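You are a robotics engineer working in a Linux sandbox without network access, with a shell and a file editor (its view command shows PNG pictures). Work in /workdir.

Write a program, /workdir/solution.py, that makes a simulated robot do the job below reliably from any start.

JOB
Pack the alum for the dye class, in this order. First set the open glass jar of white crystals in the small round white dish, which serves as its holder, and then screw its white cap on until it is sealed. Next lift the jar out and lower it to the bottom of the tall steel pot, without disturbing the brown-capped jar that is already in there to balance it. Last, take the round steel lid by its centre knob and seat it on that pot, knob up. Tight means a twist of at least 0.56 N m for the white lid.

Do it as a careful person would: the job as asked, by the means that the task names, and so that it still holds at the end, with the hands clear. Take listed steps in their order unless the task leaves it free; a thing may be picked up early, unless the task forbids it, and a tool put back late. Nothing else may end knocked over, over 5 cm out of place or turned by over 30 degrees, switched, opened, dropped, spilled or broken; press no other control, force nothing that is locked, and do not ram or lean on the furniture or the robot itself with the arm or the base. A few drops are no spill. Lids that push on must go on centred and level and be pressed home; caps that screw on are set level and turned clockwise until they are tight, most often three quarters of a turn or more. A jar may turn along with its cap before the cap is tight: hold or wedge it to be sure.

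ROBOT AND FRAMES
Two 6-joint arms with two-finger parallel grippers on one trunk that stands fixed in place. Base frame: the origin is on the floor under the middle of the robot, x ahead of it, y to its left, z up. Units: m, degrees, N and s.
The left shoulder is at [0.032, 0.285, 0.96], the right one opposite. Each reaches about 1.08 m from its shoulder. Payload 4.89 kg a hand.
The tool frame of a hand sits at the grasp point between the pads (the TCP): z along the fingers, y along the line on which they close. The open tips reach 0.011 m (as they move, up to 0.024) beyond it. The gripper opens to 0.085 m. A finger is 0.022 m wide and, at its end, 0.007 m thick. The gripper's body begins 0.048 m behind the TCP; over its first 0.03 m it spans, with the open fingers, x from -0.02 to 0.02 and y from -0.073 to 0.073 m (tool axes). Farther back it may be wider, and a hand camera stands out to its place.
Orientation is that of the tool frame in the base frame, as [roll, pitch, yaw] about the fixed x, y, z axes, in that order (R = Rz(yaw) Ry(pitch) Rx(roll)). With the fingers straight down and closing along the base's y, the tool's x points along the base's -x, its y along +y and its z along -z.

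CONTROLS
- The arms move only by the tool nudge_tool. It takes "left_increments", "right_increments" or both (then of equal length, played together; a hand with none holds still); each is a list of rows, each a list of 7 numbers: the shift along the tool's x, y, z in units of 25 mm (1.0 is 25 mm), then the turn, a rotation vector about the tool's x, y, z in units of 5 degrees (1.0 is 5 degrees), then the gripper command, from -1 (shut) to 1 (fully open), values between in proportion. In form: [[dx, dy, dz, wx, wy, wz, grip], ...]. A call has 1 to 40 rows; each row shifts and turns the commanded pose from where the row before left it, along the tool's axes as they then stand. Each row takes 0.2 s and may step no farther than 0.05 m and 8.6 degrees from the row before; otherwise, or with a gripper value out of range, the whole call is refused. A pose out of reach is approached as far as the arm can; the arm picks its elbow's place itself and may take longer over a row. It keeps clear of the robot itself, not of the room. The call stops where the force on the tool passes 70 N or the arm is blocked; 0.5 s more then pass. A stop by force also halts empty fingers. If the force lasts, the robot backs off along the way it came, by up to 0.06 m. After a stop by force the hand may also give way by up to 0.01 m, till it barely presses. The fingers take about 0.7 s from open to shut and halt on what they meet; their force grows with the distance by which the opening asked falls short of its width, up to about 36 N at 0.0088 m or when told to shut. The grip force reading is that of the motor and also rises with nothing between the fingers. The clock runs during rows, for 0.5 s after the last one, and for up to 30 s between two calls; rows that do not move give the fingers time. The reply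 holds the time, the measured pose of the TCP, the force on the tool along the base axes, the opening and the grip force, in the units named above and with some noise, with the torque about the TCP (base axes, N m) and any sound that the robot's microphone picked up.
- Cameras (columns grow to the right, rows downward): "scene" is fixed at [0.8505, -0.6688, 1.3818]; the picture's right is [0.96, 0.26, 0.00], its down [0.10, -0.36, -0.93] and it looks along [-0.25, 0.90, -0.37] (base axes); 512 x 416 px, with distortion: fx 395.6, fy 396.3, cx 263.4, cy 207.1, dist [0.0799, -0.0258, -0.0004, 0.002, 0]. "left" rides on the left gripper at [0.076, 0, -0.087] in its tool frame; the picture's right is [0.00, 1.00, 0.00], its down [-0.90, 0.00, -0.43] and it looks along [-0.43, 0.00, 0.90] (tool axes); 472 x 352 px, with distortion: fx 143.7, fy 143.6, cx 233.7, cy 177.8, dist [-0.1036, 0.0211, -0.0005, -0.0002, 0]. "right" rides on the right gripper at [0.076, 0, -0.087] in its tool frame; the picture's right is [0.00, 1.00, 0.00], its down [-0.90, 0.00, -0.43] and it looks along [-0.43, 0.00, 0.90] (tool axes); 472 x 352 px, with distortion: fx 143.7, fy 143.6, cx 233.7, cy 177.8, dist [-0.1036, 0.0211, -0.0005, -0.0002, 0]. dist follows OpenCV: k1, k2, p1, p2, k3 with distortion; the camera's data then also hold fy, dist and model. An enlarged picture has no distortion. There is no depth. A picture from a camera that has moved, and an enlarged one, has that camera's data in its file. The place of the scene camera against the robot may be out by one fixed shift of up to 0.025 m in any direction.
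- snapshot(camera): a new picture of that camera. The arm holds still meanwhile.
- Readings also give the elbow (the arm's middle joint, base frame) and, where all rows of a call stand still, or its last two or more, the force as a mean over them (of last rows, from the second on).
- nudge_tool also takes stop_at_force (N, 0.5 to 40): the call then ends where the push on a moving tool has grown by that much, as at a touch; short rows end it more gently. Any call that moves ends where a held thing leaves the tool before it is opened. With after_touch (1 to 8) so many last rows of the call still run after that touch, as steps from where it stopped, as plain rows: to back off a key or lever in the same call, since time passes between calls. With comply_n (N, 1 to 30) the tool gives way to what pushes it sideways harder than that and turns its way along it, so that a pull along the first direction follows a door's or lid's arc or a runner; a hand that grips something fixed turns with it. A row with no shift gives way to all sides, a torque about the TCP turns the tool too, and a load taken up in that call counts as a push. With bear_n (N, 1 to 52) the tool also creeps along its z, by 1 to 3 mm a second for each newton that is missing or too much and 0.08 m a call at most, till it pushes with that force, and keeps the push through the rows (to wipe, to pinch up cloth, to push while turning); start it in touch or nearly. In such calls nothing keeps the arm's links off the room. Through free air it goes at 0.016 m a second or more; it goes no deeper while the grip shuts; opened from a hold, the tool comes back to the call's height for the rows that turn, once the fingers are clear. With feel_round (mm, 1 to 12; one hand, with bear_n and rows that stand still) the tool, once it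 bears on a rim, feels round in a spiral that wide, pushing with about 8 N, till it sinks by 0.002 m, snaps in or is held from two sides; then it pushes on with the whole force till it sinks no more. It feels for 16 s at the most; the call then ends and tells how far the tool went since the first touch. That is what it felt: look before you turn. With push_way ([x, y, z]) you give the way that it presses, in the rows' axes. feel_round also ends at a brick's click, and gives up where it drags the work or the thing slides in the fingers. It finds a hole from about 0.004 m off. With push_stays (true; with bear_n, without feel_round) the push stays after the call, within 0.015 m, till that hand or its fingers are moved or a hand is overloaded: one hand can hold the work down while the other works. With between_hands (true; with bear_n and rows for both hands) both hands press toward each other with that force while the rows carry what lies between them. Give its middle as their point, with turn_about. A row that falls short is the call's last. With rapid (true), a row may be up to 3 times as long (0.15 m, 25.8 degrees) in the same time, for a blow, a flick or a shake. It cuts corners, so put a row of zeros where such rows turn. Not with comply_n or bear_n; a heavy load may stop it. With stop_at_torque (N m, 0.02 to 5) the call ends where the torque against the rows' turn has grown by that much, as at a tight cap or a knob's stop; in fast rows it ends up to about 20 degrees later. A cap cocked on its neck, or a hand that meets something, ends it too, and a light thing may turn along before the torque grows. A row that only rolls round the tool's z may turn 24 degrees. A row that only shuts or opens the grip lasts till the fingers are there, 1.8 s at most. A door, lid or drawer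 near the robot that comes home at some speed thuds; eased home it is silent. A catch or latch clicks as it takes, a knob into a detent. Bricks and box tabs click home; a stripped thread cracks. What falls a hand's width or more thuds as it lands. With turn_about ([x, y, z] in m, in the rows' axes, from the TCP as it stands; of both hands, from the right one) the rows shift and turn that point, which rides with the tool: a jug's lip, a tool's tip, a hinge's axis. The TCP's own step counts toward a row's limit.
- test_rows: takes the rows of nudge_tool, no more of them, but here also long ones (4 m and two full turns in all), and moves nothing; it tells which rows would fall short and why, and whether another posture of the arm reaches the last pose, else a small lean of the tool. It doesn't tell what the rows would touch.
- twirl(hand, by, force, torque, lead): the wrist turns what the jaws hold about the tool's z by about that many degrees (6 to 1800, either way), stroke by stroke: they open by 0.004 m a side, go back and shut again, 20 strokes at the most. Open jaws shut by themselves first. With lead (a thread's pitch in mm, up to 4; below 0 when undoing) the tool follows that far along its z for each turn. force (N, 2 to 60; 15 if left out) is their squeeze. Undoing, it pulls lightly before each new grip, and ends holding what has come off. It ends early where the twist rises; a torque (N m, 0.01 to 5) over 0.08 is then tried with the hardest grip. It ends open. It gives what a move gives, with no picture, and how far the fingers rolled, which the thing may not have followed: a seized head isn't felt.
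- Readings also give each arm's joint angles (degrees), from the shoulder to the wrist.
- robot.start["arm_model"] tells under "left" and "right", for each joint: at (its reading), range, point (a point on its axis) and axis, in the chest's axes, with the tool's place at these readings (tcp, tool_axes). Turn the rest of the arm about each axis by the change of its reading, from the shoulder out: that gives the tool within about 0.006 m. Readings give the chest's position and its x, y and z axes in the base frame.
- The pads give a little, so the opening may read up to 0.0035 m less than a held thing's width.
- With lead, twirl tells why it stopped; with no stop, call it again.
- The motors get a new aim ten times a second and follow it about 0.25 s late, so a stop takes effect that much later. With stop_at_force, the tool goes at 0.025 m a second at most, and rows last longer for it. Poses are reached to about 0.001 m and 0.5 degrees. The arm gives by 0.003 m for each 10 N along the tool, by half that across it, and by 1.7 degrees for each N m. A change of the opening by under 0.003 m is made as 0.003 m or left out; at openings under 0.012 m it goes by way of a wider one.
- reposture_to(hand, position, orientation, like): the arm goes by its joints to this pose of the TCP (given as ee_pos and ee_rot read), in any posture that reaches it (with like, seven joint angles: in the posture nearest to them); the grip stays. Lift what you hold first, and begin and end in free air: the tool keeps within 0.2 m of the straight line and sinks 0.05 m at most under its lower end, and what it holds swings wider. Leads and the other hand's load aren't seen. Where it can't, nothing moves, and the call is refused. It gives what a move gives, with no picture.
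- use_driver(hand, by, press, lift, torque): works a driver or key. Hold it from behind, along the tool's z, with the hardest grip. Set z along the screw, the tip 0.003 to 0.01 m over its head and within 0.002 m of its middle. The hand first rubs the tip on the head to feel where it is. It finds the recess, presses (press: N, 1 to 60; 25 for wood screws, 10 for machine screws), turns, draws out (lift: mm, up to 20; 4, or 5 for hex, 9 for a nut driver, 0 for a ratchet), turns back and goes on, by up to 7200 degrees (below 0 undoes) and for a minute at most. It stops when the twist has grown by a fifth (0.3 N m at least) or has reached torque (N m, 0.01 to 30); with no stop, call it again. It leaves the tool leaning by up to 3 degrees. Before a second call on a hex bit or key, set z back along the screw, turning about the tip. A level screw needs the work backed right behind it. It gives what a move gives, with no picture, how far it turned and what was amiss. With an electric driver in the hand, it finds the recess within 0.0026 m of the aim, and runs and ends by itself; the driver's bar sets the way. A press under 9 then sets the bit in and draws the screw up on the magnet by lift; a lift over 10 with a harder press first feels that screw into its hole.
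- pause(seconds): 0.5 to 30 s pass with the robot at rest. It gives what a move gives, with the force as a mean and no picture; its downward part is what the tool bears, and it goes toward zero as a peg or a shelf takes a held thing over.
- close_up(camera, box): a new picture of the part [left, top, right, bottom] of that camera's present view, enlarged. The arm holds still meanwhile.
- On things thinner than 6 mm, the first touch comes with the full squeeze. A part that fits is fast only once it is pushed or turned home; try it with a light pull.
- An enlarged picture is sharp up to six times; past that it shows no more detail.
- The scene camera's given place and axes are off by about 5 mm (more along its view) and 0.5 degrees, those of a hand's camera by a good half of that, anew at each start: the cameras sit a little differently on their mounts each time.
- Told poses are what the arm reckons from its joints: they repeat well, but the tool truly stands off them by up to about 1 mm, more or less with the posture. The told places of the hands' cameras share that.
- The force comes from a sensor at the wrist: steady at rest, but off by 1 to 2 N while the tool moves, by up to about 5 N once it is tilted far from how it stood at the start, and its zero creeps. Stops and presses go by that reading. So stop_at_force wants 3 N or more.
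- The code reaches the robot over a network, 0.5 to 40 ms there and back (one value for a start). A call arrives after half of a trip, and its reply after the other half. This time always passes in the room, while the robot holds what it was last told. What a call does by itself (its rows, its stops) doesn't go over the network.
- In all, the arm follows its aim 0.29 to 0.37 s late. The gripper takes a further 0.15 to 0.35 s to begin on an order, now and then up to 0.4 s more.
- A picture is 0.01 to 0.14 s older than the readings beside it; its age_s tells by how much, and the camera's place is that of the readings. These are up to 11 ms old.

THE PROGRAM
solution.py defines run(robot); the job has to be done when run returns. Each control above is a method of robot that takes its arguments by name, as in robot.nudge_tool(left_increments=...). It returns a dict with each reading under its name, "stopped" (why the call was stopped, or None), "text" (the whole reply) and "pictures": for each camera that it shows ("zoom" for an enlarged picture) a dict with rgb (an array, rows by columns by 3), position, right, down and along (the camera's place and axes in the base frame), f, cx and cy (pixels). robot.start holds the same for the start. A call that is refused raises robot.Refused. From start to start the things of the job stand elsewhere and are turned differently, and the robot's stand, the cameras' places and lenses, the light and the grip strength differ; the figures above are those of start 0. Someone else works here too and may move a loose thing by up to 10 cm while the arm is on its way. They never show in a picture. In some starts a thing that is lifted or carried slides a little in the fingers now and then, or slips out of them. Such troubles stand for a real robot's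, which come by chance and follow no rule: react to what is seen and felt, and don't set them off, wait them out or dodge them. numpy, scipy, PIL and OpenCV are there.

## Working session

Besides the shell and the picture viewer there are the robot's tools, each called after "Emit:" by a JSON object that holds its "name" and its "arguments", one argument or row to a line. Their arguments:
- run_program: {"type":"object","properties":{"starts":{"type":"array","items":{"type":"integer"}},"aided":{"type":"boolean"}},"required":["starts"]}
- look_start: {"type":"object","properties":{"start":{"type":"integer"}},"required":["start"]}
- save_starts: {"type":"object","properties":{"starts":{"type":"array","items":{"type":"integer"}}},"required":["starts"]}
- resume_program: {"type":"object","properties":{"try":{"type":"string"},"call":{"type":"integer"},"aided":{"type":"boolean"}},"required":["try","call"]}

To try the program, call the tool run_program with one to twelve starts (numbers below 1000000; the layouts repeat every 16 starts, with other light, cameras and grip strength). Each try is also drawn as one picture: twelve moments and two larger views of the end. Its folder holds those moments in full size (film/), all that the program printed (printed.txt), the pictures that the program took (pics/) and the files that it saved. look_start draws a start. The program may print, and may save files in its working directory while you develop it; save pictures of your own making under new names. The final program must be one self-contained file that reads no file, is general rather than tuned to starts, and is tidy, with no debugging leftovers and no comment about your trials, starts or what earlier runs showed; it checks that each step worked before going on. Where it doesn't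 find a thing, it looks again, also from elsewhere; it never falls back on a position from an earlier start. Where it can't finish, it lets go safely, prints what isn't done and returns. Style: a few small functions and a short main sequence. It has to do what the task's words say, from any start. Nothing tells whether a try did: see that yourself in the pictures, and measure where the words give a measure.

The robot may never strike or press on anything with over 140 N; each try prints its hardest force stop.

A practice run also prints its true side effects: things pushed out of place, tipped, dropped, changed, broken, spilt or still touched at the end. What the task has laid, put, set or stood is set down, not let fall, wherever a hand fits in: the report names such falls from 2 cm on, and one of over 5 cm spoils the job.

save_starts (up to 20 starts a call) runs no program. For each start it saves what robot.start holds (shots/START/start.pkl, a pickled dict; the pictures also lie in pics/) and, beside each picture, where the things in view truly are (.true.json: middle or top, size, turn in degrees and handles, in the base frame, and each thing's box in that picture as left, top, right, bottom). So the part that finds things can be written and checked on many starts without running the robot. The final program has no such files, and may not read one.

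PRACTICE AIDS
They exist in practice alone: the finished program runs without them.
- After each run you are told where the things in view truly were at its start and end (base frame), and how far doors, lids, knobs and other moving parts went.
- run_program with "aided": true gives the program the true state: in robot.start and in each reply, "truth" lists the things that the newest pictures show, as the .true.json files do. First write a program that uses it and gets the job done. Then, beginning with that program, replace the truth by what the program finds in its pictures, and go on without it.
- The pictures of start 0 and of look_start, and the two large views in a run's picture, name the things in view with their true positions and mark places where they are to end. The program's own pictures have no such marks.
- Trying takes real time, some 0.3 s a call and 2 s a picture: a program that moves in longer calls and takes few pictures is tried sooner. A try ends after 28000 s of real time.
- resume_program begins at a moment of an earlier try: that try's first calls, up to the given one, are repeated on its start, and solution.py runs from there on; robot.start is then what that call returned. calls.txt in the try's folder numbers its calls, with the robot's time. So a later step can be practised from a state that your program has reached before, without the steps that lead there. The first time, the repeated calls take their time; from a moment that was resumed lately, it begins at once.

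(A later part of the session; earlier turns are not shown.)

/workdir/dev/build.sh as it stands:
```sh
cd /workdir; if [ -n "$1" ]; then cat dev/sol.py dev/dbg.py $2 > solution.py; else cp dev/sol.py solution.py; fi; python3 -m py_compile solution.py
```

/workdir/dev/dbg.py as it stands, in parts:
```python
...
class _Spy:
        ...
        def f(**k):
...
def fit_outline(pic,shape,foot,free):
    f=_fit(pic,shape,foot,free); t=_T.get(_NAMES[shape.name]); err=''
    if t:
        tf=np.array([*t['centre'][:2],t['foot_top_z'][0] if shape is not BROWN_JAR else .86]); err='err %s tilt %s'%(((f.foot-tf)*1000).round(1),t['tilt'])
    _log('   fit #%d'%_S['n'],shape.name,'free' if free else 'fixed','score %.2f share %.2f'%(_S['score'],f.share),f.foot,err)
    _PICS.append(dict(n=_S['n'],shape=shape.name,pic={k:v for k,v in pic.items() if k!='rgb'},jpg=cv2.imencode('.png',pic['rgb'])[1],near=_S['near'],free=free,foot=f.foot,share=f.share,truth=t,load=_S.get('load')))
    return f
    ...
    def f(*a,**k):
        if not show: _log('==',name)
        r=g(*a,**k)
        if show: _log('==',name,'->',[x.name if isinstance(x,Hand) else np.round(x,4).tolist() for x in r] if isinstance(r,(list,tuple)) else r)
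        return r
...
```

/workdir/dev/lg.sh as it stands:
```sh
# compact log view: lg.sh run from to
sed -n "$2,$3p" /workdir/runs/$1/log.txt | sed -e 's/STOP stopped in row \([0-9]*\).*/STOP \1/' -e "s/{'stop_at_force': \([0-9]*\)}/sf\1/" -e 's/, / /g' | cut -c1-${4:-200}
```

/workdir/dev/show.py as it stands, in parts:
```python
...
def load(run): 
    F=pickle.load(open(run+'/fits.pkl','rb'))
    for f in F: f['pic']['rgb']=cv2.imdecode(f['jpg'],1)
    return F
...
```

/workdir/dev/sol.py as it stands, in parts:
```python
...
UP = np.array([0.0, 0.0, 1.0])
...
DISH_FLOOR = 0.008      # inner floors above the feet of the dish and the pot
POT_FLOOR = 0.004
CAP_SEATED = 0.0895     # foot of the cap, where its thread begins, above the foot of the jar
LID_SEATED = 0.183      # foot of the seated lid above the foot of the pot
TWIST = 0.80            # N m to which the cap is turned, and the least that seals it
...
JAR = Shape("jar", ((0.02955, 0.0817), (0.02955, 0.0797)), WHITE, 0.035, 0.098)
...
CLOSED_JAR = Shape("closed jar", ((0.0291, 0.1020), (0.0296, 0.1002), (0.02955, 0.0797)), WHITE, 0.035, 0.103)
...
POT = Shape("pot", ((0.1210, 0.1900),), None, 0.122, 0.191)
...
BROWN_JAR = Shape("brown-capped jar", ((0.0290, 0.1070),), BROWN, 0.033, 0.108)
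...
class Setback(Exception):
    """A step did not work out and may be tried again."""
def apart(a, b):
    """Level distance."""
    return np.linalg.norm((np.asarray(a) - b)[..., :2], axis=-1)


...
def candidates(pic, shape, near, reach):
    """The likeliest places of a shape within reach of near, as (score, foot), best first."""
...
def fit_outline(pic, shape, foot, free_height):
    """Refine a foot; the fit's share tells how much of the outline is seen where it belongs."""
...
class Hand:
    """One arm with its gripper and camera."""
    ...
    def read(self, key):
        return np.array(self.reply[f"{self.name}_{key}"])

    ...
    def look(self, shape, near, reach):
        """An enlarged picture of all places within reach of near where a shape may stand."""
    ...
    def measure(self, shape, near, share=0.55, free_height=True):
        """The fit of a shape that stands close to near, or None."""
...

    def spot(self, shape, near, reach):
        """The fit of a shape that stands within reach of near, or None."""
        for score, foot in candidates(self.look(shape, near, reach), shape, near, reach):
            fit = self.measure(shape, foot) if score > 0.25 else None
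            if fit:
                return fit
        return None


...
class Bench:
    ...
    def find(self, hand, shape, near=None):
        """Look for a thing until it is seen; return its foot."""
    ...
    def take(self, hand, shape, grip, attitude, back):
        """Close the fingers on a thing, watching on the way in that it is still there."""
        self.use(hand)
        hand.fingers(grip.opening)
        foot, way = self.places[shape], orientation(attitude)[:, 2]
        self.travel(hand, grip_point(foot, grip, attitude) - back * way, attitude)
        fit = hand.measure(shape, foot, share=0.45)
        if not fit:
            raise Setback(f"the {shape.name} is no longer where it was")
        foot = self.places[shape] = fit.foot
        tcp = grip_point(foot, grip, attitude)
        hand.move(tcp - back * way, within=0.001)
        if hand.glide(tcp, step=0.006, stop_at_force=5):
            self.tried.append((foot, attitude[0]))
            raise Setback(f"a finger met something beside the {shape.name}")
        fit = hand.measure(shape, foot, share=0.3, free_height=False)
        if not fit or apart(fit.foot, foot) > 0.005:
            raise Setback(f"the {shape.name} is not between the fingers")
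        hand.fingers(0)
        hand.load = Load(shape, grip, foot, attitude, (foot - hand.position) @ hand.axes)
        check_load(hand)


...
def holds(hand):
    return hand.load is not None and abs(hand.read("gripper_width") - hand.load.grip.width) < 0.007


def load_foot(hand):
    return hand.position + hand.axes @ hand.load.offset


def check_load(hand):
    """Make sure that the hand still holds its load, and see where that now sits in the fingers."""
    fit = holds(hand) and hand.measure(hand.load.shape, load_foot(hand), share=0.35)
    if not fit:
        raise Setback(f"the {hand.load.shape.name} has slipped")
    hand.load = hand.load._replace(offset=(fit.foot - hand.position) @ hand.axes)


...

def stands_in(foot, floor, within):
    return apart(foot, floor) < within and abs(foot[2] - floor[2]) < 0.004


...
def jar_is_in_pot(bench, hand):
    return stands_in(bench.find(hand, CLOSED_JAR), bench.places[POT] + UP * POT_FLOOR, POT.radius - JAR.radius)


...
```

View /tmp/show.png

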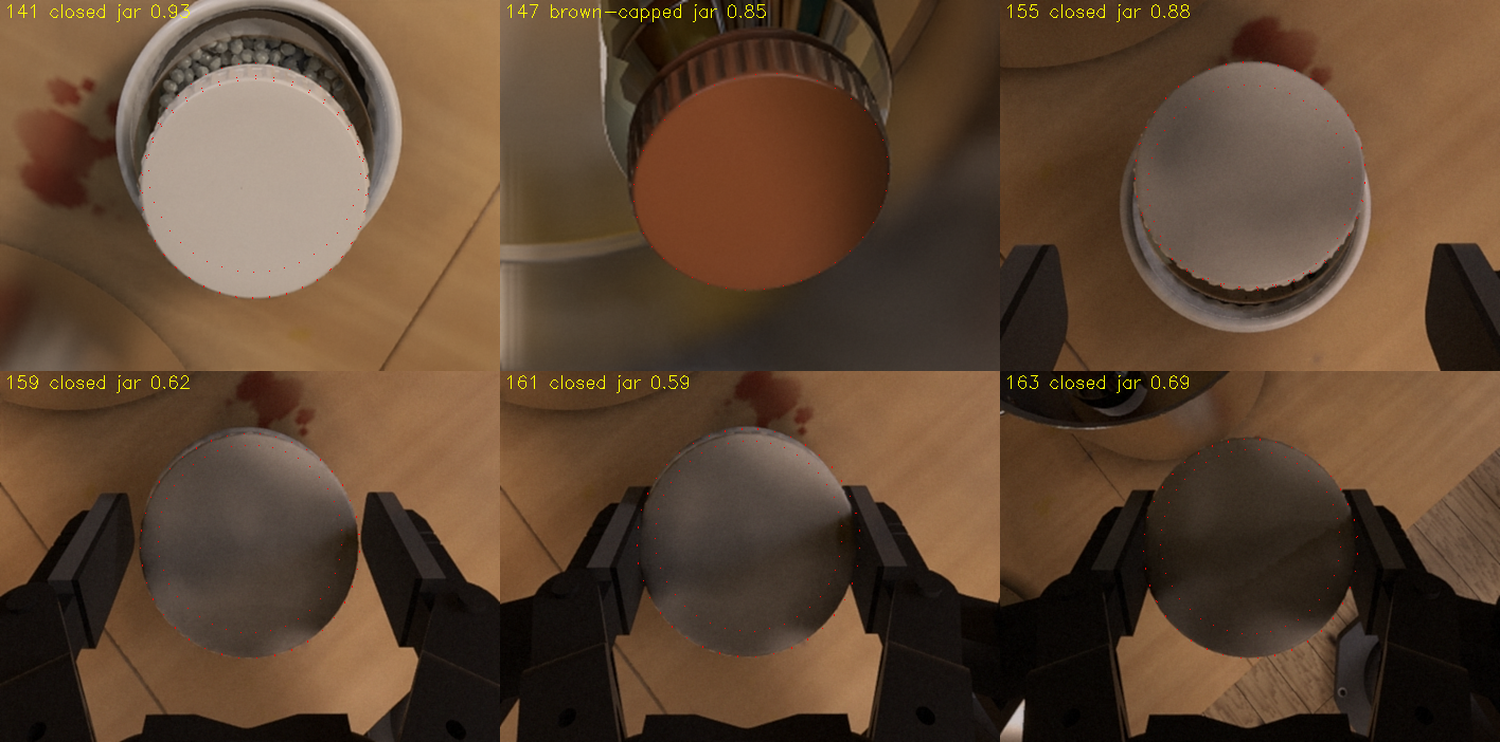

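```bash
cd /workdir; python3 - <<'EOF'
s=open('dev/sol.py').read()
def rep(a,b,n=1):
    global s
    assert s.count(a)==n,(a,s.count(a))
    s=s.replace(a,b)
rep('''    def spot(self, shape, near, reach):''','''    def follow(self, shape, near, share, free_height=True):
        """The fit of a shape close to the fingers, whose shadow may hide its colour, or None."""
        pic = self.look(shape, near, 0.02)
        fits = [fit_outline(pic, guise, candidates(pic, guise, near, 0.016)[0][1], free_height)
                for guise in {shape, shape._replace(mix=None)}]
        fit = max(fits, key=lambda f: f.share)
        return fit if fit.share >= share and np.linalg.norm(fit.foot - near) < 0.025 else None

    def spot(self, shape, near, reach):''')
rep('''        fit = hand.measure(shape, foot, share=0.3, free_height=False)
        if not fit or apart(fit.foot, foot) > 0.005:''','''        fit = hand.follow(shape, foot, 0.35, free_height=False)
        if not fit or apart(fit.foot, foot) > 0.005:''')
rep('''    fit = holds(hand) and hand.measure(hand.load.shape, load_foot(hand), share=0.35)
    if not fit:
        raise Setback(f"the {hand.load.shape.name} has slipped")
    hand.load = hand.load._replace(offset=(fit.foot - hand.position) @ hand.axes)
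''','''    if not holds(hand):
        raise Setback(f"the {hand.load.shape.name} has slipped from the fingers")
    fit = hand.follow(hand.load.shape, load_foot(hand), 0.5)
    if fit:
        hand.load = hand.load._replace(offset=(fit.foot - hand.position) @ hand.axes)
''')
open('dev/sol.py','w').write(s)
d=open('dev/dbg.py').read()
d=d.replace("shape.name,'free' if","shape.name+('' if shape.mix else '*'),'free' if").replace("dict(n=_S['n'],shape=shape.name,","dict(n=_S['n'],shape=shape.name,mix=shape.mix,").replace("shape is not BROWN_JAR","shape.name!=BROWN_JAR.name")
open('dev/dbg.py','w').write(d)
EOF
sh dev/build.sh dbg
```

```text
(no output)
```

Emit:
{"name": "run_program", "arguments": {
  "starts": [0],
  "aided": true
}}

```text
start 0: the program ran to its end; ended at 419 s after 212 calls; force stops 0; side effects: none; picture: runs/012_start0/film.png
truly, at the start (base frame, m): alum jar middle [0.619, -0.065, 0.909], turned 104.0 degrees; weighing dish top [0.687, 0.059, 0.868], turned 27.0 degrees; mordant pot middle [0.887, 0.02, 0.956], turned -91.0 degrees; stock pot lid middle [0.746, 0.407, 0.89], turned -71.0 degrees
truly, at the end (base frame, m): alum jar middle [0.905, -0.025, 0.914], turned 82.0 degrees; weighing dish top [0.687, 0.059, 0.868], turned 27.0 degrees; mordant pot middle [0.887, 0.02, 0.956], turned -91.0 degrees; stock pot lid middle [0.888, 0.021, 1.074], turned -98.0 degrees; sponge middle [0.7, -0.61, 0.876]; kitchen scale middle [0.77, -0.35, 0.869], turned -90.0 degrees
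truly, parts that move: woad dye bottle pump slides from 0 (shut) to 13 (open) mm: -0 at the start, -0 to -0 on the way, -0 at the end; dye bench second drawer slides from 0 (shut) to 340 (open) mm: 0 at the start, 0 to 0 on the way, 0 at the end; weld dye bottle pump slides from 0 (shut) to 13 (open) mm: -0 at the start, -0 to -0 on the way, -0 at the end; dye bench third drawer slides from 0 (shut) to 340 (open) mm: 0 at the start, 0 to 0 on the way, 0 at the end; madder dye bottle pump slides from 0 (shut) to 13 (open) mm: -0 at the start, -0 to -0 on the way, -0 at the end; right hot plate heat dial turns from 210 (shut) to 0 (open) degrees: 210 at the start, 210 to 210 on the way, 210 at the end; dye bench first drawer slides from 0 (shut) to 340 (open) mm: 0 at the start, 0 to 0 on the way, 0 at the end; kitchen scale tare button slides from 0 (shut) to 2 (open) mm: -0 at the start, -0 to -0 on the way, -0 at the end
The alum is packed.
```

View /workdir/runs/012_start0/film.png

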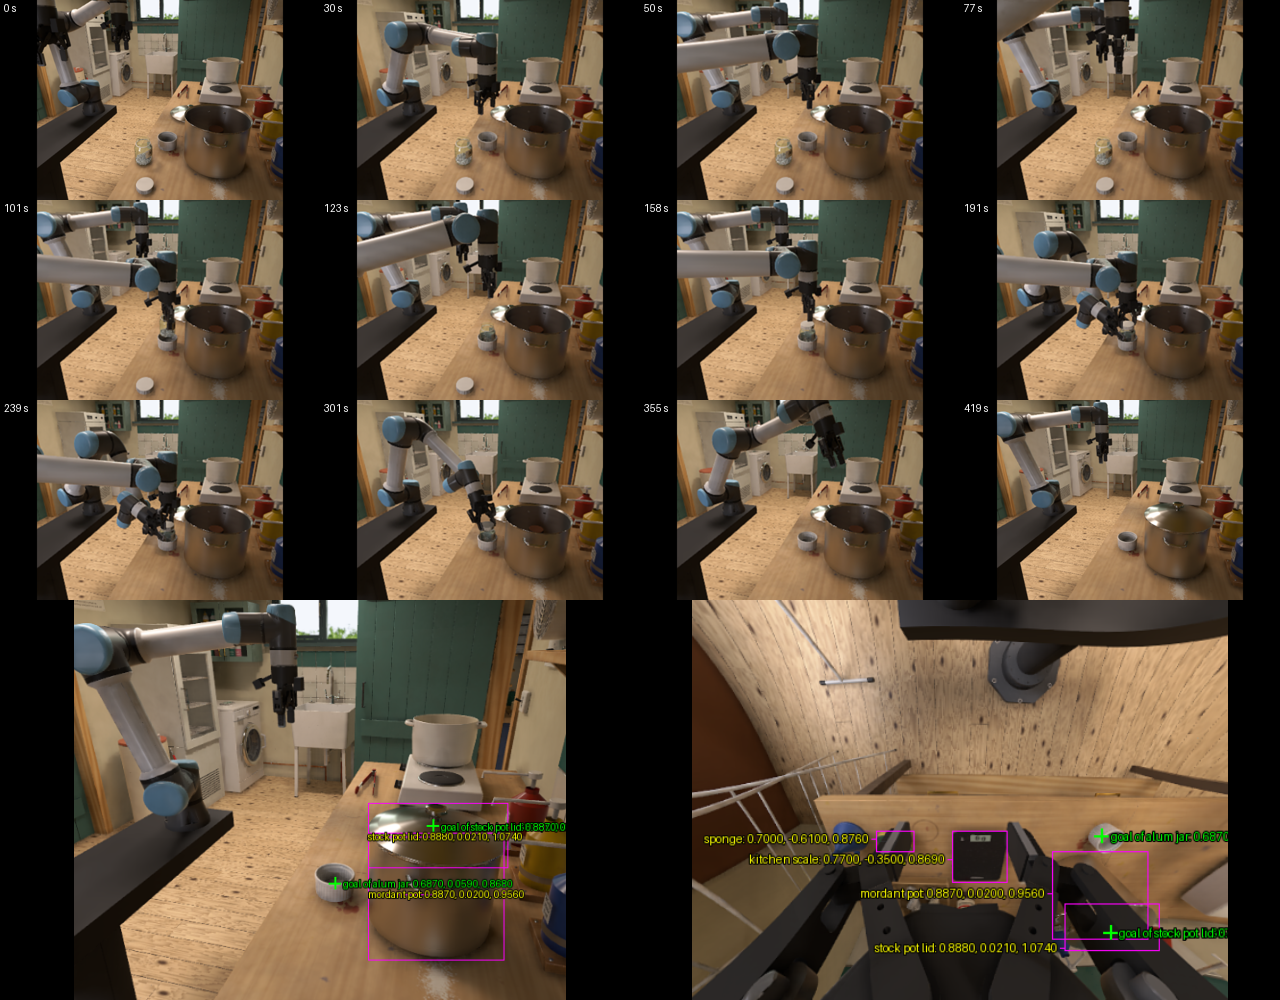

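```bash
cd /workdir; cp dev/sol.py dev/sol_v1.py; n=$(grep -n "plan_into_pot" runs/012_start0/log.txt | cut -d: -f1); sh dev/lg.sh 012_start0 $n 400 160 | cut -c8-
```

```text
== plan_into_pot -> ['left' [-39.2597 35.0 -180.0] [-67.3876 35.0 -180.0] [0.9041 -0.025 0.8635]]
#152 R 22  [0.4506 -0.4202 1.1789] [179.9 0.2 -179.8] F [-0.3 -0.2 0.2] Tz -0.01 w 0.0741 q 98.9 -20.4  
#153 L 1  [0.4502 0.4199 1.1814] [179.9 -0.1 179.8] F [-0.4 -0.1 0.0] Tz -0.01 w 0.072 q 98.3 -20.2  
#154 L 29  [0.555 0.2519 1.1008] [-162.9 -0.1 -109.7] F [-1.0 0.3 0.7] Tz -0.01 w 0.072 q 108.1 72.4  
#155 L 29  [0.659 0.083 1.0195] [-179.8 -35.3 -39.2] F [-1.6 1.0 1.0] Tz -0.01 w 0.072 q 105.9 158.0  
#156 L 2  [0.6591 0.0831 1.0152] [-179.9 -34.7 -39.2] F [-1.7 0.9 1.2] Tz 0.02 w 0.072 q 105.8 157.9  
   fit #157 closed jar free score 0.43 share 0.92 [0.6869 0.058  0.8671] err [-0.1 -0.  -0.9] tilt 0
#158 L 2  [0.6573 0.0818 1.0165] [179.7 -35.2 -39.0] F [-1.3 1.1 1.1] Tz -0.03 w 0.072 q 106.2 158.2  
#159 L 17 sf5 [0.6847 0.0599 0.9672] [-179.9 -34.8 -39.2] F [-1.4 0.6 1.0] Tz 0.02 w 0.072 q 103.1 159.4  
   fit #160 closed jar* fixed score 0.69 share 0.81 [0.6871 0.0579 0.8671] err [ 0.1 -0.1 -0.9] tilt 0
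   fit #160 closed jar fixed score 0.26 share 0.59 [0.6868 0.0578 0.8671] err [-0.2 -0.2 -0.9] tilt 0
#161 L 1  [0.6845 0.06 0.9674] [-179.9 -34.8 -39.2] F [-1.2 0.5 3.7] Tz 0.0 w 0.0591 q 103.2 159.4  
   fit #162 closed jar* free score 0.60 share 0.81 [0.6866 0.0576 0.866 ] err [-0.4 -0.4 -2. ] tilt 0
   fit #162 closed jar free score 0.17 share 0.58 [0.6872 0.0567 0.8695] err [ 0.2 -1.3  1.5] tilt 0
== lift
#163 L 27  [0.6837 0.0599 1.1734] [-179.7 -35.3 -39.6] F [-1.3 0.5 -1.8] Tz -0.01 w 0.0591 q 85.5 159.1  
   fit #164 closed jar* free score 0.60 share 0.94 [0.6858 0.0576 1.0721] err [-0.2 -0.4 -1.9] tilt 1
   fit #164 closed jar free score 0.06 share 0.59 [0.6854 0.0574 1.0707] err [-0.6 -0.6 -3.3] tilt 1
#165 L 14  [0.8527 0.0402 1.1727] [179.7 -34.9 -67.4] F [-1.8 0.4 -1.0] Tz 0.08 w 0.0591 q 37.2 126.7  
   fit #166 closed jar* free score 0.76 share 0.83 [0.8529 0.0374 1.0717] err [-0.1  0.4 -1.3] tilt 0
   fit #166 closed jar free score 0.11 share 0.82 [0.8528 0.0373 1.0717] err [-0.2  0.3 -1.3] tilt 0
   fit #167 pot* fixed score 0.60 share 0.85 [0.8882 0.0187 0.8595] err [ 1.2 -1.3 -0.5] tilt 0
#168 L 31 sf6 [0.9034 -0.0223 1.087] [-179.9 -34.9 -67.3] F [-1.4 0.6 -1.4] Tz 0.04 w 0.0591 q 23.4 131.0  
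   fit #169 closed jar* free score 0.67 share 0.85 [ 0.9039 -0.0253  0.9859] err [-0.1 -0.3 -2.1] tilt 0
   fit #169 closed jar free score 0.14 share 0.84 [ 0.9035 -0.0254  0.9858] err [-0.5 -0.4 -2.2] tilt 0
#170 L 28 sf6 [0.9036 -0.0221 0.981] [-179.9 -34.9 -67.2] F [-1.0 0.5 -1.0] Tz 0.03 w 0.0591 q 39.8 131.0  
   fit #171 closed jar* free score 0.66 share 0.96 [ 0.9042 -0.0249  0.8796] err [-0.8  0.1 -2.4] tilt 0
   fit #171 closed jar free score 0.07 share 0.73 [ 0.904  -0.025   0.8799] err [-1.  -0.  -2.1] tilt 0
#172 L 20 sf5 [0.9036 -0.0225 0.9646] [-180.0 -35.4 -67.7] F [-1.2 0.1 1.8] Tz 0.07 w 0.0591 q 41.3 130.5 STOP 16
== lower -> -0.00022197310276150795
== release
#173 L 1  [0.9036 -0.0225 0.9646] [-180.0 -35.4 -67.7] F [-1.3 0.5 1.2] Tz 0.05 w 0.072 q 41.3 130.5  
#174 L 6  [0.9036 -0.0225 1.0018] [-179.9 -34.9 -67.3] F [-1.2 0.3 0.3] Tz 0.04 w 0.072 q 37.4 131.0  
#175 L 13  [0.9036 -0.0226 1.096] [-179.9 -34.9 -67.3] F [-1.1 0.6 0.6] Tz 0.02 w 0.072 q 20.7 131.0  
#176 L 27  [0.877 -0.0145 1.1109] [-152.6 -0.5 -133.7] F [-1.4 0.3 0.4] Tz 0.02 w 0.072 q 31.0 65.6  
#177 L 27  [0.8498 -0.0064 1.1251] [179.6 20.2 160.1] F [-0.5 -0.2 0.2] Tz 0.0 w 0.072 q 26.5 0.0  
   fit #178 closed jar free score 0.45 share 0.90 [ 0.9078 -0.0261  0.8604] err [ 2.8 -1.1 -4.6] tilt 0
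===== seating the lid on the pot
#179 L 15  [0.7802 0.3506 1.2076] [-179.8 -0.1 -174.9] F [-0.1 -0.8 -0.2] Tz -0.02 w 0.072 q 33.1 -0.2  
   wide #180 steel lid [(0.72 [0.744 0.406 0.86]) (0.18 [0.836 0.524 0.86]) (0.14 [0.616 0.356 0.86])]
   fit #181 steel lid* free score 0.72 share 0.88 [0.7452 0.4061 0.8596] err [-0.8 -0.9 -0.4] tilt 0
#182 L 13  [0.8007 0.0472 1.2481] [-179.9 24.7 162.7] F [-0.8 0.4 0.5] Tz -0.03 w 0.072 q 34.4 0.1  
   fit #183 pot* free score 0.78 share 0.91 [0.8883 0.0191 0.8594] err [ 1.3 -0.9 -0.6] tilt 0
#184 L 1  [0.8007 0.0474 1.2481] [-179.9 24.7 162.7] F [-1.0 0.3 0.6] Tz -0.01 w 0.072 q 34.5 0.0  
#185 L 23  [0.7507 0.2314 1.1347] [-149.8 0.2 -103.7] F [-0.9 -0.4 0.6] Tz 0.04 w 0.072 q 86.6 80.3  
#186 L 23  [0.7001 0.4132 1.0193] [179.9 -35.1 -9.8] F [-0.9 0.0 0.7] Tz 0.02 w 0.072 q 113.4 157.1  
#187 L 3  [0.7002 0.4144 0.9794] [179.9 -35.1 -9.9] F [-1.0 0.8 0.7] Tz -0.06 w 0.072 q 116.2 157.0  
   fit #188 steel lid* free score 0.59 share 0.91 [0.7476 0.4068 0.8607] err [ 1.6 -0.2  0.7] tilt 0
#189 L 2  [0.7023 0.4151 0.9806] [179.9 -35.1 -9.9] F [-1.1 0.3 0.5] Tz 0.0 w 0.072 q 115.7 157.0  
#190 L 19 sf5 [0.7411 0.4084 0.9231] [-179.5 -34.9 -10.2] F [-1.1 0.0 0.9] Tz 0.01 w 0.072 q 112.2 158.6  
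   fit #191 steel lid* fixed score 0.46 share 0.72 [0.7471 0.4067 0.8607] err [ 1.1 -0.3  0.7] tilt 0
#192 L 1  [0.7411 0.4083 0.9234] [-179.6 -34.9 -10.2] F [-2.0 0.1 0.9] Tz -0.07 w 0.0405 q 112.2 158.6  
   fit #193 steel lid* free score 0.40 share 0.74 [0.7475 0.4072 0.8604] err [1.5 0.2 0.4] tilt 0
== lift
#194 L 28  [0.7425 0.4083 1.1384] [179.6 -34.6 -9.8] F [-1.0 0.0 -2.6] Tz 0.0 w 0.0405 q 95.1 158.7  
   fit #195 steel lid* free score 0.36 share 0.73 [0.7478 0.4057 1.0754] err [ 0.8 -1.3  2.4] tilt 1
#196 L 32  [0.8856 0.0252 1.137] [-179.6 -34.9 -37.2] F [-1.2 0.5 -2.4] Tz 0.01 w 0.0405 q 44.7 160.4  
   fit #197 steel lid* free score 0.33 share 0.76 [0.8909 0.0213 1.0744] err [ 0.9 -0.7  0.4] tilt 0
#198 L 6 sf6 [0.8833 0.0236 1.1221] [-180.0 -35.3 -37.5] F [-1.2 0.4 -2.1] Tz 0.01 w 0.0405 q 47.8 160.2  
#199 L 2 sf6 [0.8837 0.0234 1.1203] [-180.0 -35.3 -37.5] F [-1.2 0.7 -2.1] Tz -0.02 w 0.0405 q 47.9 160.2  
#200 L 2 sf6 [0.8831 0.0229 1.1203] [179.9 -34.5 -37.4] F [-1.1 0.4 -2.1] Tz 0.01 w 0.0405 q 47.0 160.2  
   fit #201 steel lid* free score 0.33 share 0.75 [0.8869 0.0189 1.0575] err [-0.1 -1.1  2.5] tilt 1
#202 L 2 sf6 [0.8832 0.0237 1.121] [-180.0 -35.2 -37.5] F [-0.8 0.5 -2.5] Tz -0.01 w 0.0405 q 47.9 160.2  
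#203 L 2 sf6 [0.884 0.0236 1.1202] [-180.0 -35.2 -37.5] F [-1.0 0.6 -2.2] Tz -0.01 w 0.0405 q 47.7 160.2  
   fit #204 steel lid* free score 0.33 share 0.75 [0.8894 0.0187 1.0571] err [ 1.4 -1.3  1.1] tilt 0
#205 L 19 sf5 [0.8837 0.0236 1.1077] [-179.5 -34.9 -37.8] F [-1.6 0.5 -1.2] Tz 0.08 w 0.0405 q 49.3 160.0 STOP 14
== lower -> 0.0021691844696818396
== release
#206 L 1  [0.8838 0.0236 1.1077] [180.0 -34.6 -37.5] F [-1.3 0.1 1.2] Tz 0.05 w 0.0708 q 48.8 160.1  
#207 L 6  [0.8835 0.0238 1.1395] [-179.9 -35.1 -37.5] F [-1.3 0.4 0.2] Tz 0.0 w 0.0708 q 44.9 160.1  
#208 L 24  [0.8316 0.0381 1.2193] [-149.8 0.0 -117.5] F [-0.6 0.3 0.3] Tz -0.02 w 0.0708 q 41.2 79.7  
#209 L 24  [0.7805 0.0529 1.2966] [-180.0 24.7 162.6] F [-0.6 -0.5 0.1] Tz 0.03 w 0.0708 q 26.9 0.0  
   fit #210 steel lid* free score 0.67 share 0.99 [0.8888 0.02   1.0444] err [ 0.8 -1.   0.4] tilt 0
PRINT The alum is packed.
===== drawing back
#211 L 21  [0.4491 0.4202 1.18] [-179.8 0.1 179.9] F [-0.2 -0.6 0.1] Tz -0.01 w 0.0708 q 98.8 -20.4  
===== drawing back
#212 R 2  [0.4505 -0.42 1.18] [180.0 0.2 -179.8] F [-0.2 -0.5 0.0] Tz 0.01 w 0.0741 q 98.7 -20.3  
```

```bash
cd /workdir
python3 - <<'EOF'
s=open('dev/sol.py').read()
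def rep(a,b,n=1):
    global s
    assert s.count(a)==n,(a,s.count(a))
    s=s.replace(a,b)
rep('POT_FLOOR = 0.004','POT_FLOOR = 0.005')
rep('LID_SEATED = 0.183','LID_SEATED = 0.184')
rep('''def stands_in(foot, floor, within):
    return apart(foot, floor) < within and abs(foot[2] - floor[2]) < 0.004''','''def stands_in(foot, floor, within, height=0.005):
    return apart(foot, floor) < within and abs(foot[2] - floor[2]) < height''')
rep('''    return stands_in(bench.find(hand, CLOSED_JAR), bench.places[POT] + UP * POT_FLOOR, POT.radius - JAR.radius)''','''    floor = bench.places[POT] + UP * POT_FLOOR
    return stands_in(bench.find(hand, CLOSED_JAR), floor, POT.radius - JAR.radius, 0.012)''')
open('dev/sol.py','w').write(s)
EOF
sh dev/build.sh dbg
```

```text
(no output)
```

Emit:
{"name": "run_program", "arguments": {
  "starts": [1,2,3,4,5,6,7,8],
  "aided": true
}}

```text
start 1: the program ran to its end; ended at 514 s after 250 calls; force stops 0; side effects: none; picture: runs/013_start1/film.png
truly, at the start (base frame, m): alum jar middle [0.644, -0.175, 0.909], turned 91.0 degrees; weighing dish top [0.669, -0.004, 0.868], turned -17.0 degrees; mordant pot middle [0.887, -0.13, 0.956], turned -91.0 degrees; stock pot lid middle [0.805, 0.261, 0.89], turned -58.0 degrees
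truly, at the end (base frame, m): alum jar middle [0.916, -0.166, 0.914], turned 49.0 degrees; weighing dish top [0.669, -0.004, 0.868], turned -17.0 degrees; mordant pot middle [0.887, -0.13, 0.956], turned -91.0 degrees; stock pot lid middle [0.886, -0.13, 1.074], turned -83.0 degrees; tongs middle [0.665, 0.654, 0.875], turned -90.0 degrees
truly, parts that move: woad dye bottle pump slides from 0 (shut) to 13 (open) mm: -0 at the start, -0 to -0 on the way, -0 at the end; weld dye bottle pump slides from 0 (shut) to 13 (open) mm: -0 at the start, -0 to -0 on the way, -0 at the end; dye bench second drawer slides from 0 (shut) to 340 (open) mm: 0 at the start, 0 to 0 on the way, 0 at the end; right hot plate heat dial turns from 210 (shut) to 0 (open) degrees: 210 at the start, 210 to 210 on the way, 210 at the end; kitchen scale tare button slides from 0 (shut) to 2 (open) mm: -0 at the start, -0 to -0 on the way, -0 at the end; dye bench third drawer slides from 0 (shut) to 340 (open) mm: 0 at the start, 0 to 0 on the way, 0 at the end; small spray bottle trigger turns from 0 (shut) to 20 (open) degrees: -0 at the start, -0 to -0 on the way, -0 at the end; madder dye bottle pump slides from 0 (shut) to 13 (open) mm: -0 at the start, -0 to -0 on the way, -0 at the end
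Setback in seating the lid on the pot: the left hand was stopped: stopped in row 13 (left hand): the held thing left the tool; the commanded pose is now the measured one
Setback in seating the lid on the pot: the steel lid is not between the fingers
The alum is packed.

start 2: the program ran to its end; ended at 426 s after 214 calls; force stops 0; side effects: none; picture: runs/013_start2/film.png
truly, at the start (base frame, m): alum jar middle [0.596, -0.204, 0.909], turned -177.0 degrees; weighing dish top [0.618, -0.096, 0.868], turned 0.0 degrees; mordant pot middle [0.887, -0.13, 0.956], turned -91.0 degrees; stock pot lid middle [0.758, 0.259, 0.89], turned 31.0 degrees
truly, at the end (base frame, m): alum jar middle [0.917, -0.167, 0.914], turned 104.0 degrees; weighing dish top [0.618, -0.096, 0.868], turned 0.0 degrees; mordant pot middle [0.887, -0.13, 0.956], turned -91.0 degrees; stock pot lid middle [0.888, -0.13, 1.074], turned 7.0 degrees; kitchen scale tare button middle [0.684, -0.555, 0.879], slid to -0.0 (shut 0.0, open 0.002); tongs middle [0.665, 0.654, 0.875], turned -90.0 degrees
truly, parts that move: right hot plate heat dial turns from 210 (shut) to 0 (open) degrees: 210 at the start, 210 to 210 on the way, 210 at the end; woad dye bottle pump slides from 0 (shut) to 13 (open) mm: -0 at the start, -0 to 1.7 on the way, -0 at the end; weld dye bottle pump slides from 0 (shut) to 13 (open) mm: -0 at the start, -0 to -0 on the way, -0 at the end; kitchen scale tare button slides from 0 (shut) to 2 (open) mm: -0 at the start, -0 to -0 on the way, -0 at the end; dye bench second drawer slides from 0 (shut) to 340 (open) mm: 0 at the start, 0 to 0 on the way, 0 at the end; dye bench third drawer slides from 0 (shut) to 340 (open) mm: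 0 at the start, 0 to 0 on the way, 0 at the end; small spray bottle trigger turns from 0 (shut) to 20 (open) degrees: -0 at the start, -0 to -0 on the way, -0 at the end; madder dye bottle pump slides from 0 (shut) to 13 (open) mm: -0 at the start, -0 to -0 on the way, -0 at the end
The alum is packed.

start 3: the program ran to its end; ended at 411 s after 208 calls; force stops 0; side effects: none; picture: runs/013_start3/film.png
truly, at the start (base frame, m): alum jar middle [0.703, -0.141, 0.909], turned 146.0 degrees; weighing dish top [0.618, 0.013, 0.868], turned 146.0 degrees; mordant pot middle [0.887, -0.03, 0.956], turned -91.0 degrees; stock pot lid middle [0.722, 0.36, 0.89], turned 133.0 degrees
truly, at the end (base frame, m): weighing dish top [0.618, 0.013, 0.868], turned 146.0 degrees; mordant pot middle [0.887, -0.03, 0.956], turned -91.0 degrees; stock pot lid middle [0.888, -0.03, 1.074], turned 106.0 degrees; kitchen scale middle [0.77, -0.4, 0.869], turned -90.0 degrees
truly, parts that move: woad dye bottle pump slides from 0 (shut) to 13 (open) mm: -0 at the start, -0 to -0 on the way, -0 at the end; dye bench second drawer slides from 0 (shut) to 340 (open) mm: 0 at the start, 0 to 0 on the way, 0 at the end; dye bench third drawer slides from 0 (shut) to 340 (open) mm: 0 at the start, 0 to 0 on the way, 0 at the end; weld dye bottle pump slides from 0 (shut) to 13 (open) mm: -0 at the start, -0 to -0 on the way, -0 at the end; small spray bottle trigger turns from 0 (shut) to 20 (open) degrees: -0 at the start, -0 to -0 on the way, -0 at the end; madder dye bottle pump slides from 0 (shut) to 13 (open) mm: -0 at the start, -0 to -0 on the way, -0 at the end; right hot plate heat dial turns from 210 (shut) to 0 (open) degrees: 210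 at the start, 210 to 210 on the way, 210 at the end; dye bench first drawer slides from 0 (shut) to 340 (open) mm: 0 at the start, 0 to 0 on the way, 0 at the end
The alum is packed.

start 4: the program ran to its end; ended at 424 s after 219 calls; force stops 0; side effects: none; picture: runs/013_start4/film.png
truly, at the start (base frame, m): alum jar middle [0.742, -0.079, 0.909], turned -43.0 degrees; weighing dish top [0.75, 0.061, 0.868], turned -156.0 degrees; mordant pot middle [0.937, 0.02, 0.956], turned -91.0 degrees; stock pot lid middle [0.736, 0.437, 0.89], turned -3.0 degrees
truly, at the end (base frame, m): weighing dish top [0.75, 0.061, 0.868], turned -156.0 degrees; mordant pot middle [0.937, 0.02, 0.956], turned -91.0 degrees; stock pot lid middle [0.937, 0.02, 1.074], turned -33.0 degrees
truly, parts that move: woad dye bottle pump slides from 0 (shut) to 13 (open) mm: -0 at the start, -0 to -0 on the way, -0 at the end; weld dye bottle pump slides from 0 (shut) to 13 (open) mm: -0 at the start, -0 to -0 on the way, -0 at the end; dye bench second drawer slides from 0 (shut) to 340 (open) mm: 0 at the start, 0 to 0 on the way, 0 at the end; dye bench third drawer slides from 0 (shut) to 340 (open) mm: 0 at the start, 0 to 0 on the way, 0 at the end; small spray bottle trigger turns from 0 (shut) to 20 (open) degrees: -0 at the start, -0 to -0 on the way, -0 at the end; madder dye bottle pump slides from 0 (shut) to 13 (open) mm: -0 at the start, -0 to -0 on the way, -0 at the end; right hot plate heat dial turns from 210 (shut) to 0 (open) degrees: 210 at the start, 210 to 210 on the way, 210 at the end; dye bench first drawer slides from 0 (shut) to 340 (open) mm: 0 at the start, 0 to 0 on the way, 0 at the end
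The alum is packed.

start 5: the program ran to its end; ended at 566 s after 277 calls; force stops 0; side effects: none; picture: runs/013_start5/film.png
truly, at the start (base frame, m): alum jar middle [0.703, -0.151, 0.909], turned -58.0 degrees; weighing dish top [0.619, -0.041, 0.868], turned -90.0 degrees; mordant pot middle [0.887, -0.13, 0.956], turned -91.0 degrees; stock pot lid middle [0.802, 0.273, 0.89], turned -67.0 degrees
truly, at the end (base frame, m): weighing dish top [0.619, -0.041, 0.868], turned -90.0 degrees; mordant pot middle [0.887, -0.13, 0.956], turned -91.0 degrees; stock pot lid middle [0.887, -0.13, 1.074], turned -89.0 degrees; tongs middle [0.665, 0.654, 0.875], turned -90.0 degrees; right hot plate heat dial middle [0.774, 0.565, 0.903], turned to 210.0 degrees (shut 210.0, open 0.0)
truly, parts that move: right hot plate heat dial turns from 210 (shut) to 0 (open) degrees: 210 at the start, 210 to 210 on the way, 210 at the end; woad dye bottle pump slides from 0 (shut) to 13 (open) mm: -0 at the start, -0 to -0 on the way, -0 at the end; weld dye bottle pump slides from 0 (shut) to 13 (open) mm: -0 at the start, -0 to -0 on the way, -0 at the end; dye bench second drawer slides from 0 (shut) to 340 (open) mm: 0 at the start, 0 to 0 on the way, 0 at the end; kitchen scale tare button slides from 0 (shut) to 2 (open) mm: -0 at the start, -0 to -0 on the way, -0 at the end; dye bench third drawer slides from 0 (shut) to 340 (open) mm: 0 at the start, 0 to 0 on the way, 0 at the end; madder dye bottle pump slides from 0 (shut) to 13 (open) mm: -0 at the start, -0 to -0 on the way, -0 at the end; dye bench first drawer slides from 0 (shut) to 340 (open) mm: 0 at the start, 0 to 0 on the way, 0 at the end
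Setback in seating the lid on the pot: the left hand was stopped: stopped in row 11 (left hand): the held thing left the tool; the commanded pose is now the measured one
Setback in seating the lid on the pot: the steel lid is no longer where it was
Setback in seating the lid on the pot: the left hand was stopped: stopped in row 5 (left hand): the force on the tool changed by as much as was asked; the commanded pose now lies on the row's line, as far along as the tool got
The alum is packed.

start 6: the program ran to its end; ended at 442 s after 230 calls; force stops 0; side effects: none; picture: runs/013_start6/film.png
truly, at the start (base frame, m): alum jar middle [0.672, -0.163, 0.909], turned 99.0 degrees; weighing dish top [0.737, -0.043, 0.868], turned 65.0 degrees; mordant pot middle [0.937, -0.08, 0.956], turned -91.0 degrees; stock pot lid middle [0.869, 0.27, 0.89], turned -61.0 degrees
truly, at the end (base frame, m): alum jar middle [0.989, -0.117, 0.914], turned 81.0 degrees; weighing dish top [0.737, -0.043, 0.868], turned 65.0 degrees; mordant pot middle [0.941, -0.072, 0.956], turned -91.0 degrees; stock pot lid middle [0.941, -0.071, 1.074], turned -80.0 degrees
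truly, parts that move: woad dye bottle pump slides from 0 (shut) to 13 (open) mm: -0 at the start, -0 to -0 on the way, -0 at the end; dye bench second drawer slides from 0 (shut) to 340 (open) mm: 0 at the start, 0 to 0 on the way, 0 at the end; weld dye bottle pump slides from 0 (shut) to 13 (open) mm: -0 at the start, -0 to -0 on the way, -0 at the end; kitchen scale tare button slides from 0 (shut) to 2 (open) mm: -0 at the start, -0 to -0 on the way, -0 at the end; dye bench third drawer slides from 0 (shut) to 340 (open) mm: 0 at the start, 0 to 0 on the way, 0 at the end; small spray bottle trigger turns from 0 (shut) to 20 (open) degrees: -0 at the start, -0 to -0 on the way, -0 at the end; right hot plate heat dial turns from 210 (shut) to 0 (open) degrees: 210 at the start, 210 to 210 on the way, 210 at the end; madder dye bottle pump slides from 0 (shut) to 13 (open) mm: -0 at the start, -0 to -0 on the way, -0 at the end
Setback in seating the lid on the pot: the steel lid is no longer where it was
The alum is packed.

start 7: the program ran to its end; ended at 427 s after 210 calls; force stops 0; side effects: none; picture: runs/013_start7/film.png
truly, at the start (base frame, m): alum jar middle [0.605, -0.031, 0.909], turned 93.0 degrees; weighing dish top [0.634, 0.079, 0.868], turned 99.0 degrees; mordant pot middle [0.887, -0.03, 0.956], turned -91.0 degrees; stock pot lid middle [0.857, 0.344, 0.89], turned -21.0 degrees
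truly, at the end (base frame, m): alum jar middle [0.919, -0.065, 0.914], turned 70.0 degrees; weighing dish top [0.634, 0.079, 0.868], turned 99.0 degrees; mordant pot middle [0.887, -0.03, 0.956], turned -91.0 degrees; stock pot lid middle [0.887, -0.03, 1.074], turned -46.0 degrees; kitchen scale middle [0.77, -0.4, 0.869], turned -90.0 degrees
truly, parts that move: woad dye bottle pump slides from 0 (shut) to 13 (open) mm: -0 at the start, -0 to -0 on the way, -0 at the end; dye bench second drawer slides from 0 (shut) to 340 (open) mm: 0 at the start, 0 to 0 on the way, 0 at the end; dye bench third drawer slides from 0 (shut) to 340 (open) mm: 0 at the start, 0 to 0 on the way, 0 at the end; weld dye bottle pump slides from 0 (shut) to 13 (open) mm: -0 at the start, -0 to -0 on the way, -0 at the end; small spray bottle trigger turns from 0 (shut) to 20 (open) degrees: -0 at the start, -0 to -0 on the way, -0 at the end; madder dye bottle pump slides from 0 (shut) to 13 (open) mm: -0 at the start, -0 to -0 on the way, -0 at the end; right hot plate heat dial turns from 210 (shut) to 0 (open) degrees: 210 at the start, 210 to 210 on the way, 210 at the end; dye bench first drawer slides from 0 (shut) to 340 (open) mm: 0 at the start, 0 to 0 on the way, 0 at the end
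The alum is packed.

start 8: the program ran to its end; ended at 421 s after 215 calls; force stops 0; side effects: none; picture: runs/013_start8/film.png
truly, at the start (base frame, m): alum jar middle [0.711, -0.188, 0.909], turned -81.0 degrees; weighing dish top [0.622, -0.031, 0.868], turned 20.0 degrees; mordant pot middle [0.887, -0.08, 0.956], turned -91.0 degrees; stock pot lid middle [0.801, 0.284, 0.89], turned 14.0 degrees
truly, at the end (base frame, m): alum jar middle [0.932, -0.11, 0.914], turned -96.0 degrees; weighing dish top [0.622, -0.031, 0.868], turned 20.0 degrees; mordant pot middle [0.887, -0.08, 0.956], turned -91.0 degrees; stock pot lid middle [0.888, -0.08, 1.074], turned -9.0 degrees; kitchen scale middle [0.77, -0.45, 0.869], turned -90.0 degrees
truly, parts that move: woad dye bottle pump slides from 0 (shut) to 13 (open) mm: -0 at the start, -0 to -0 on the way, -0 at the end; weld dye bottle pump slides from 0 (shut) to 13 (open) mm: -0 at the start, -0 to -0 on the way, -0 at the end; dye bench second drawer slides from 0 (shut) to 340 (open) mm: 0 at the start, 0 to 0 on the way, 0 at the end; kitchen scale tare button slides from 0 (shut) to 2 (open) mm: -0 at the start, -0 to -0 on the way, -0 at the end; dye bench third drawer slides from 0 (shut) to 340 (open) mm: 0 at the start, 0 to 0 on the way, 0 at the end; madder dye bottle pump slides from 0 (shut) to 13 (open) mm: -0 at the start, -0 to -0 on the way, -0 at the end; right hot plate heat dial turns from 210 (shut) to 0 (open) degrees: 210 at the start, 210 to 210 on the way, 210 at the end; dye bench first drawer slides from 0 (shut) to 340 (open) mm: 0 at the start, 0 to 0 on the way, 0 at the end
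The alum is packed.
```

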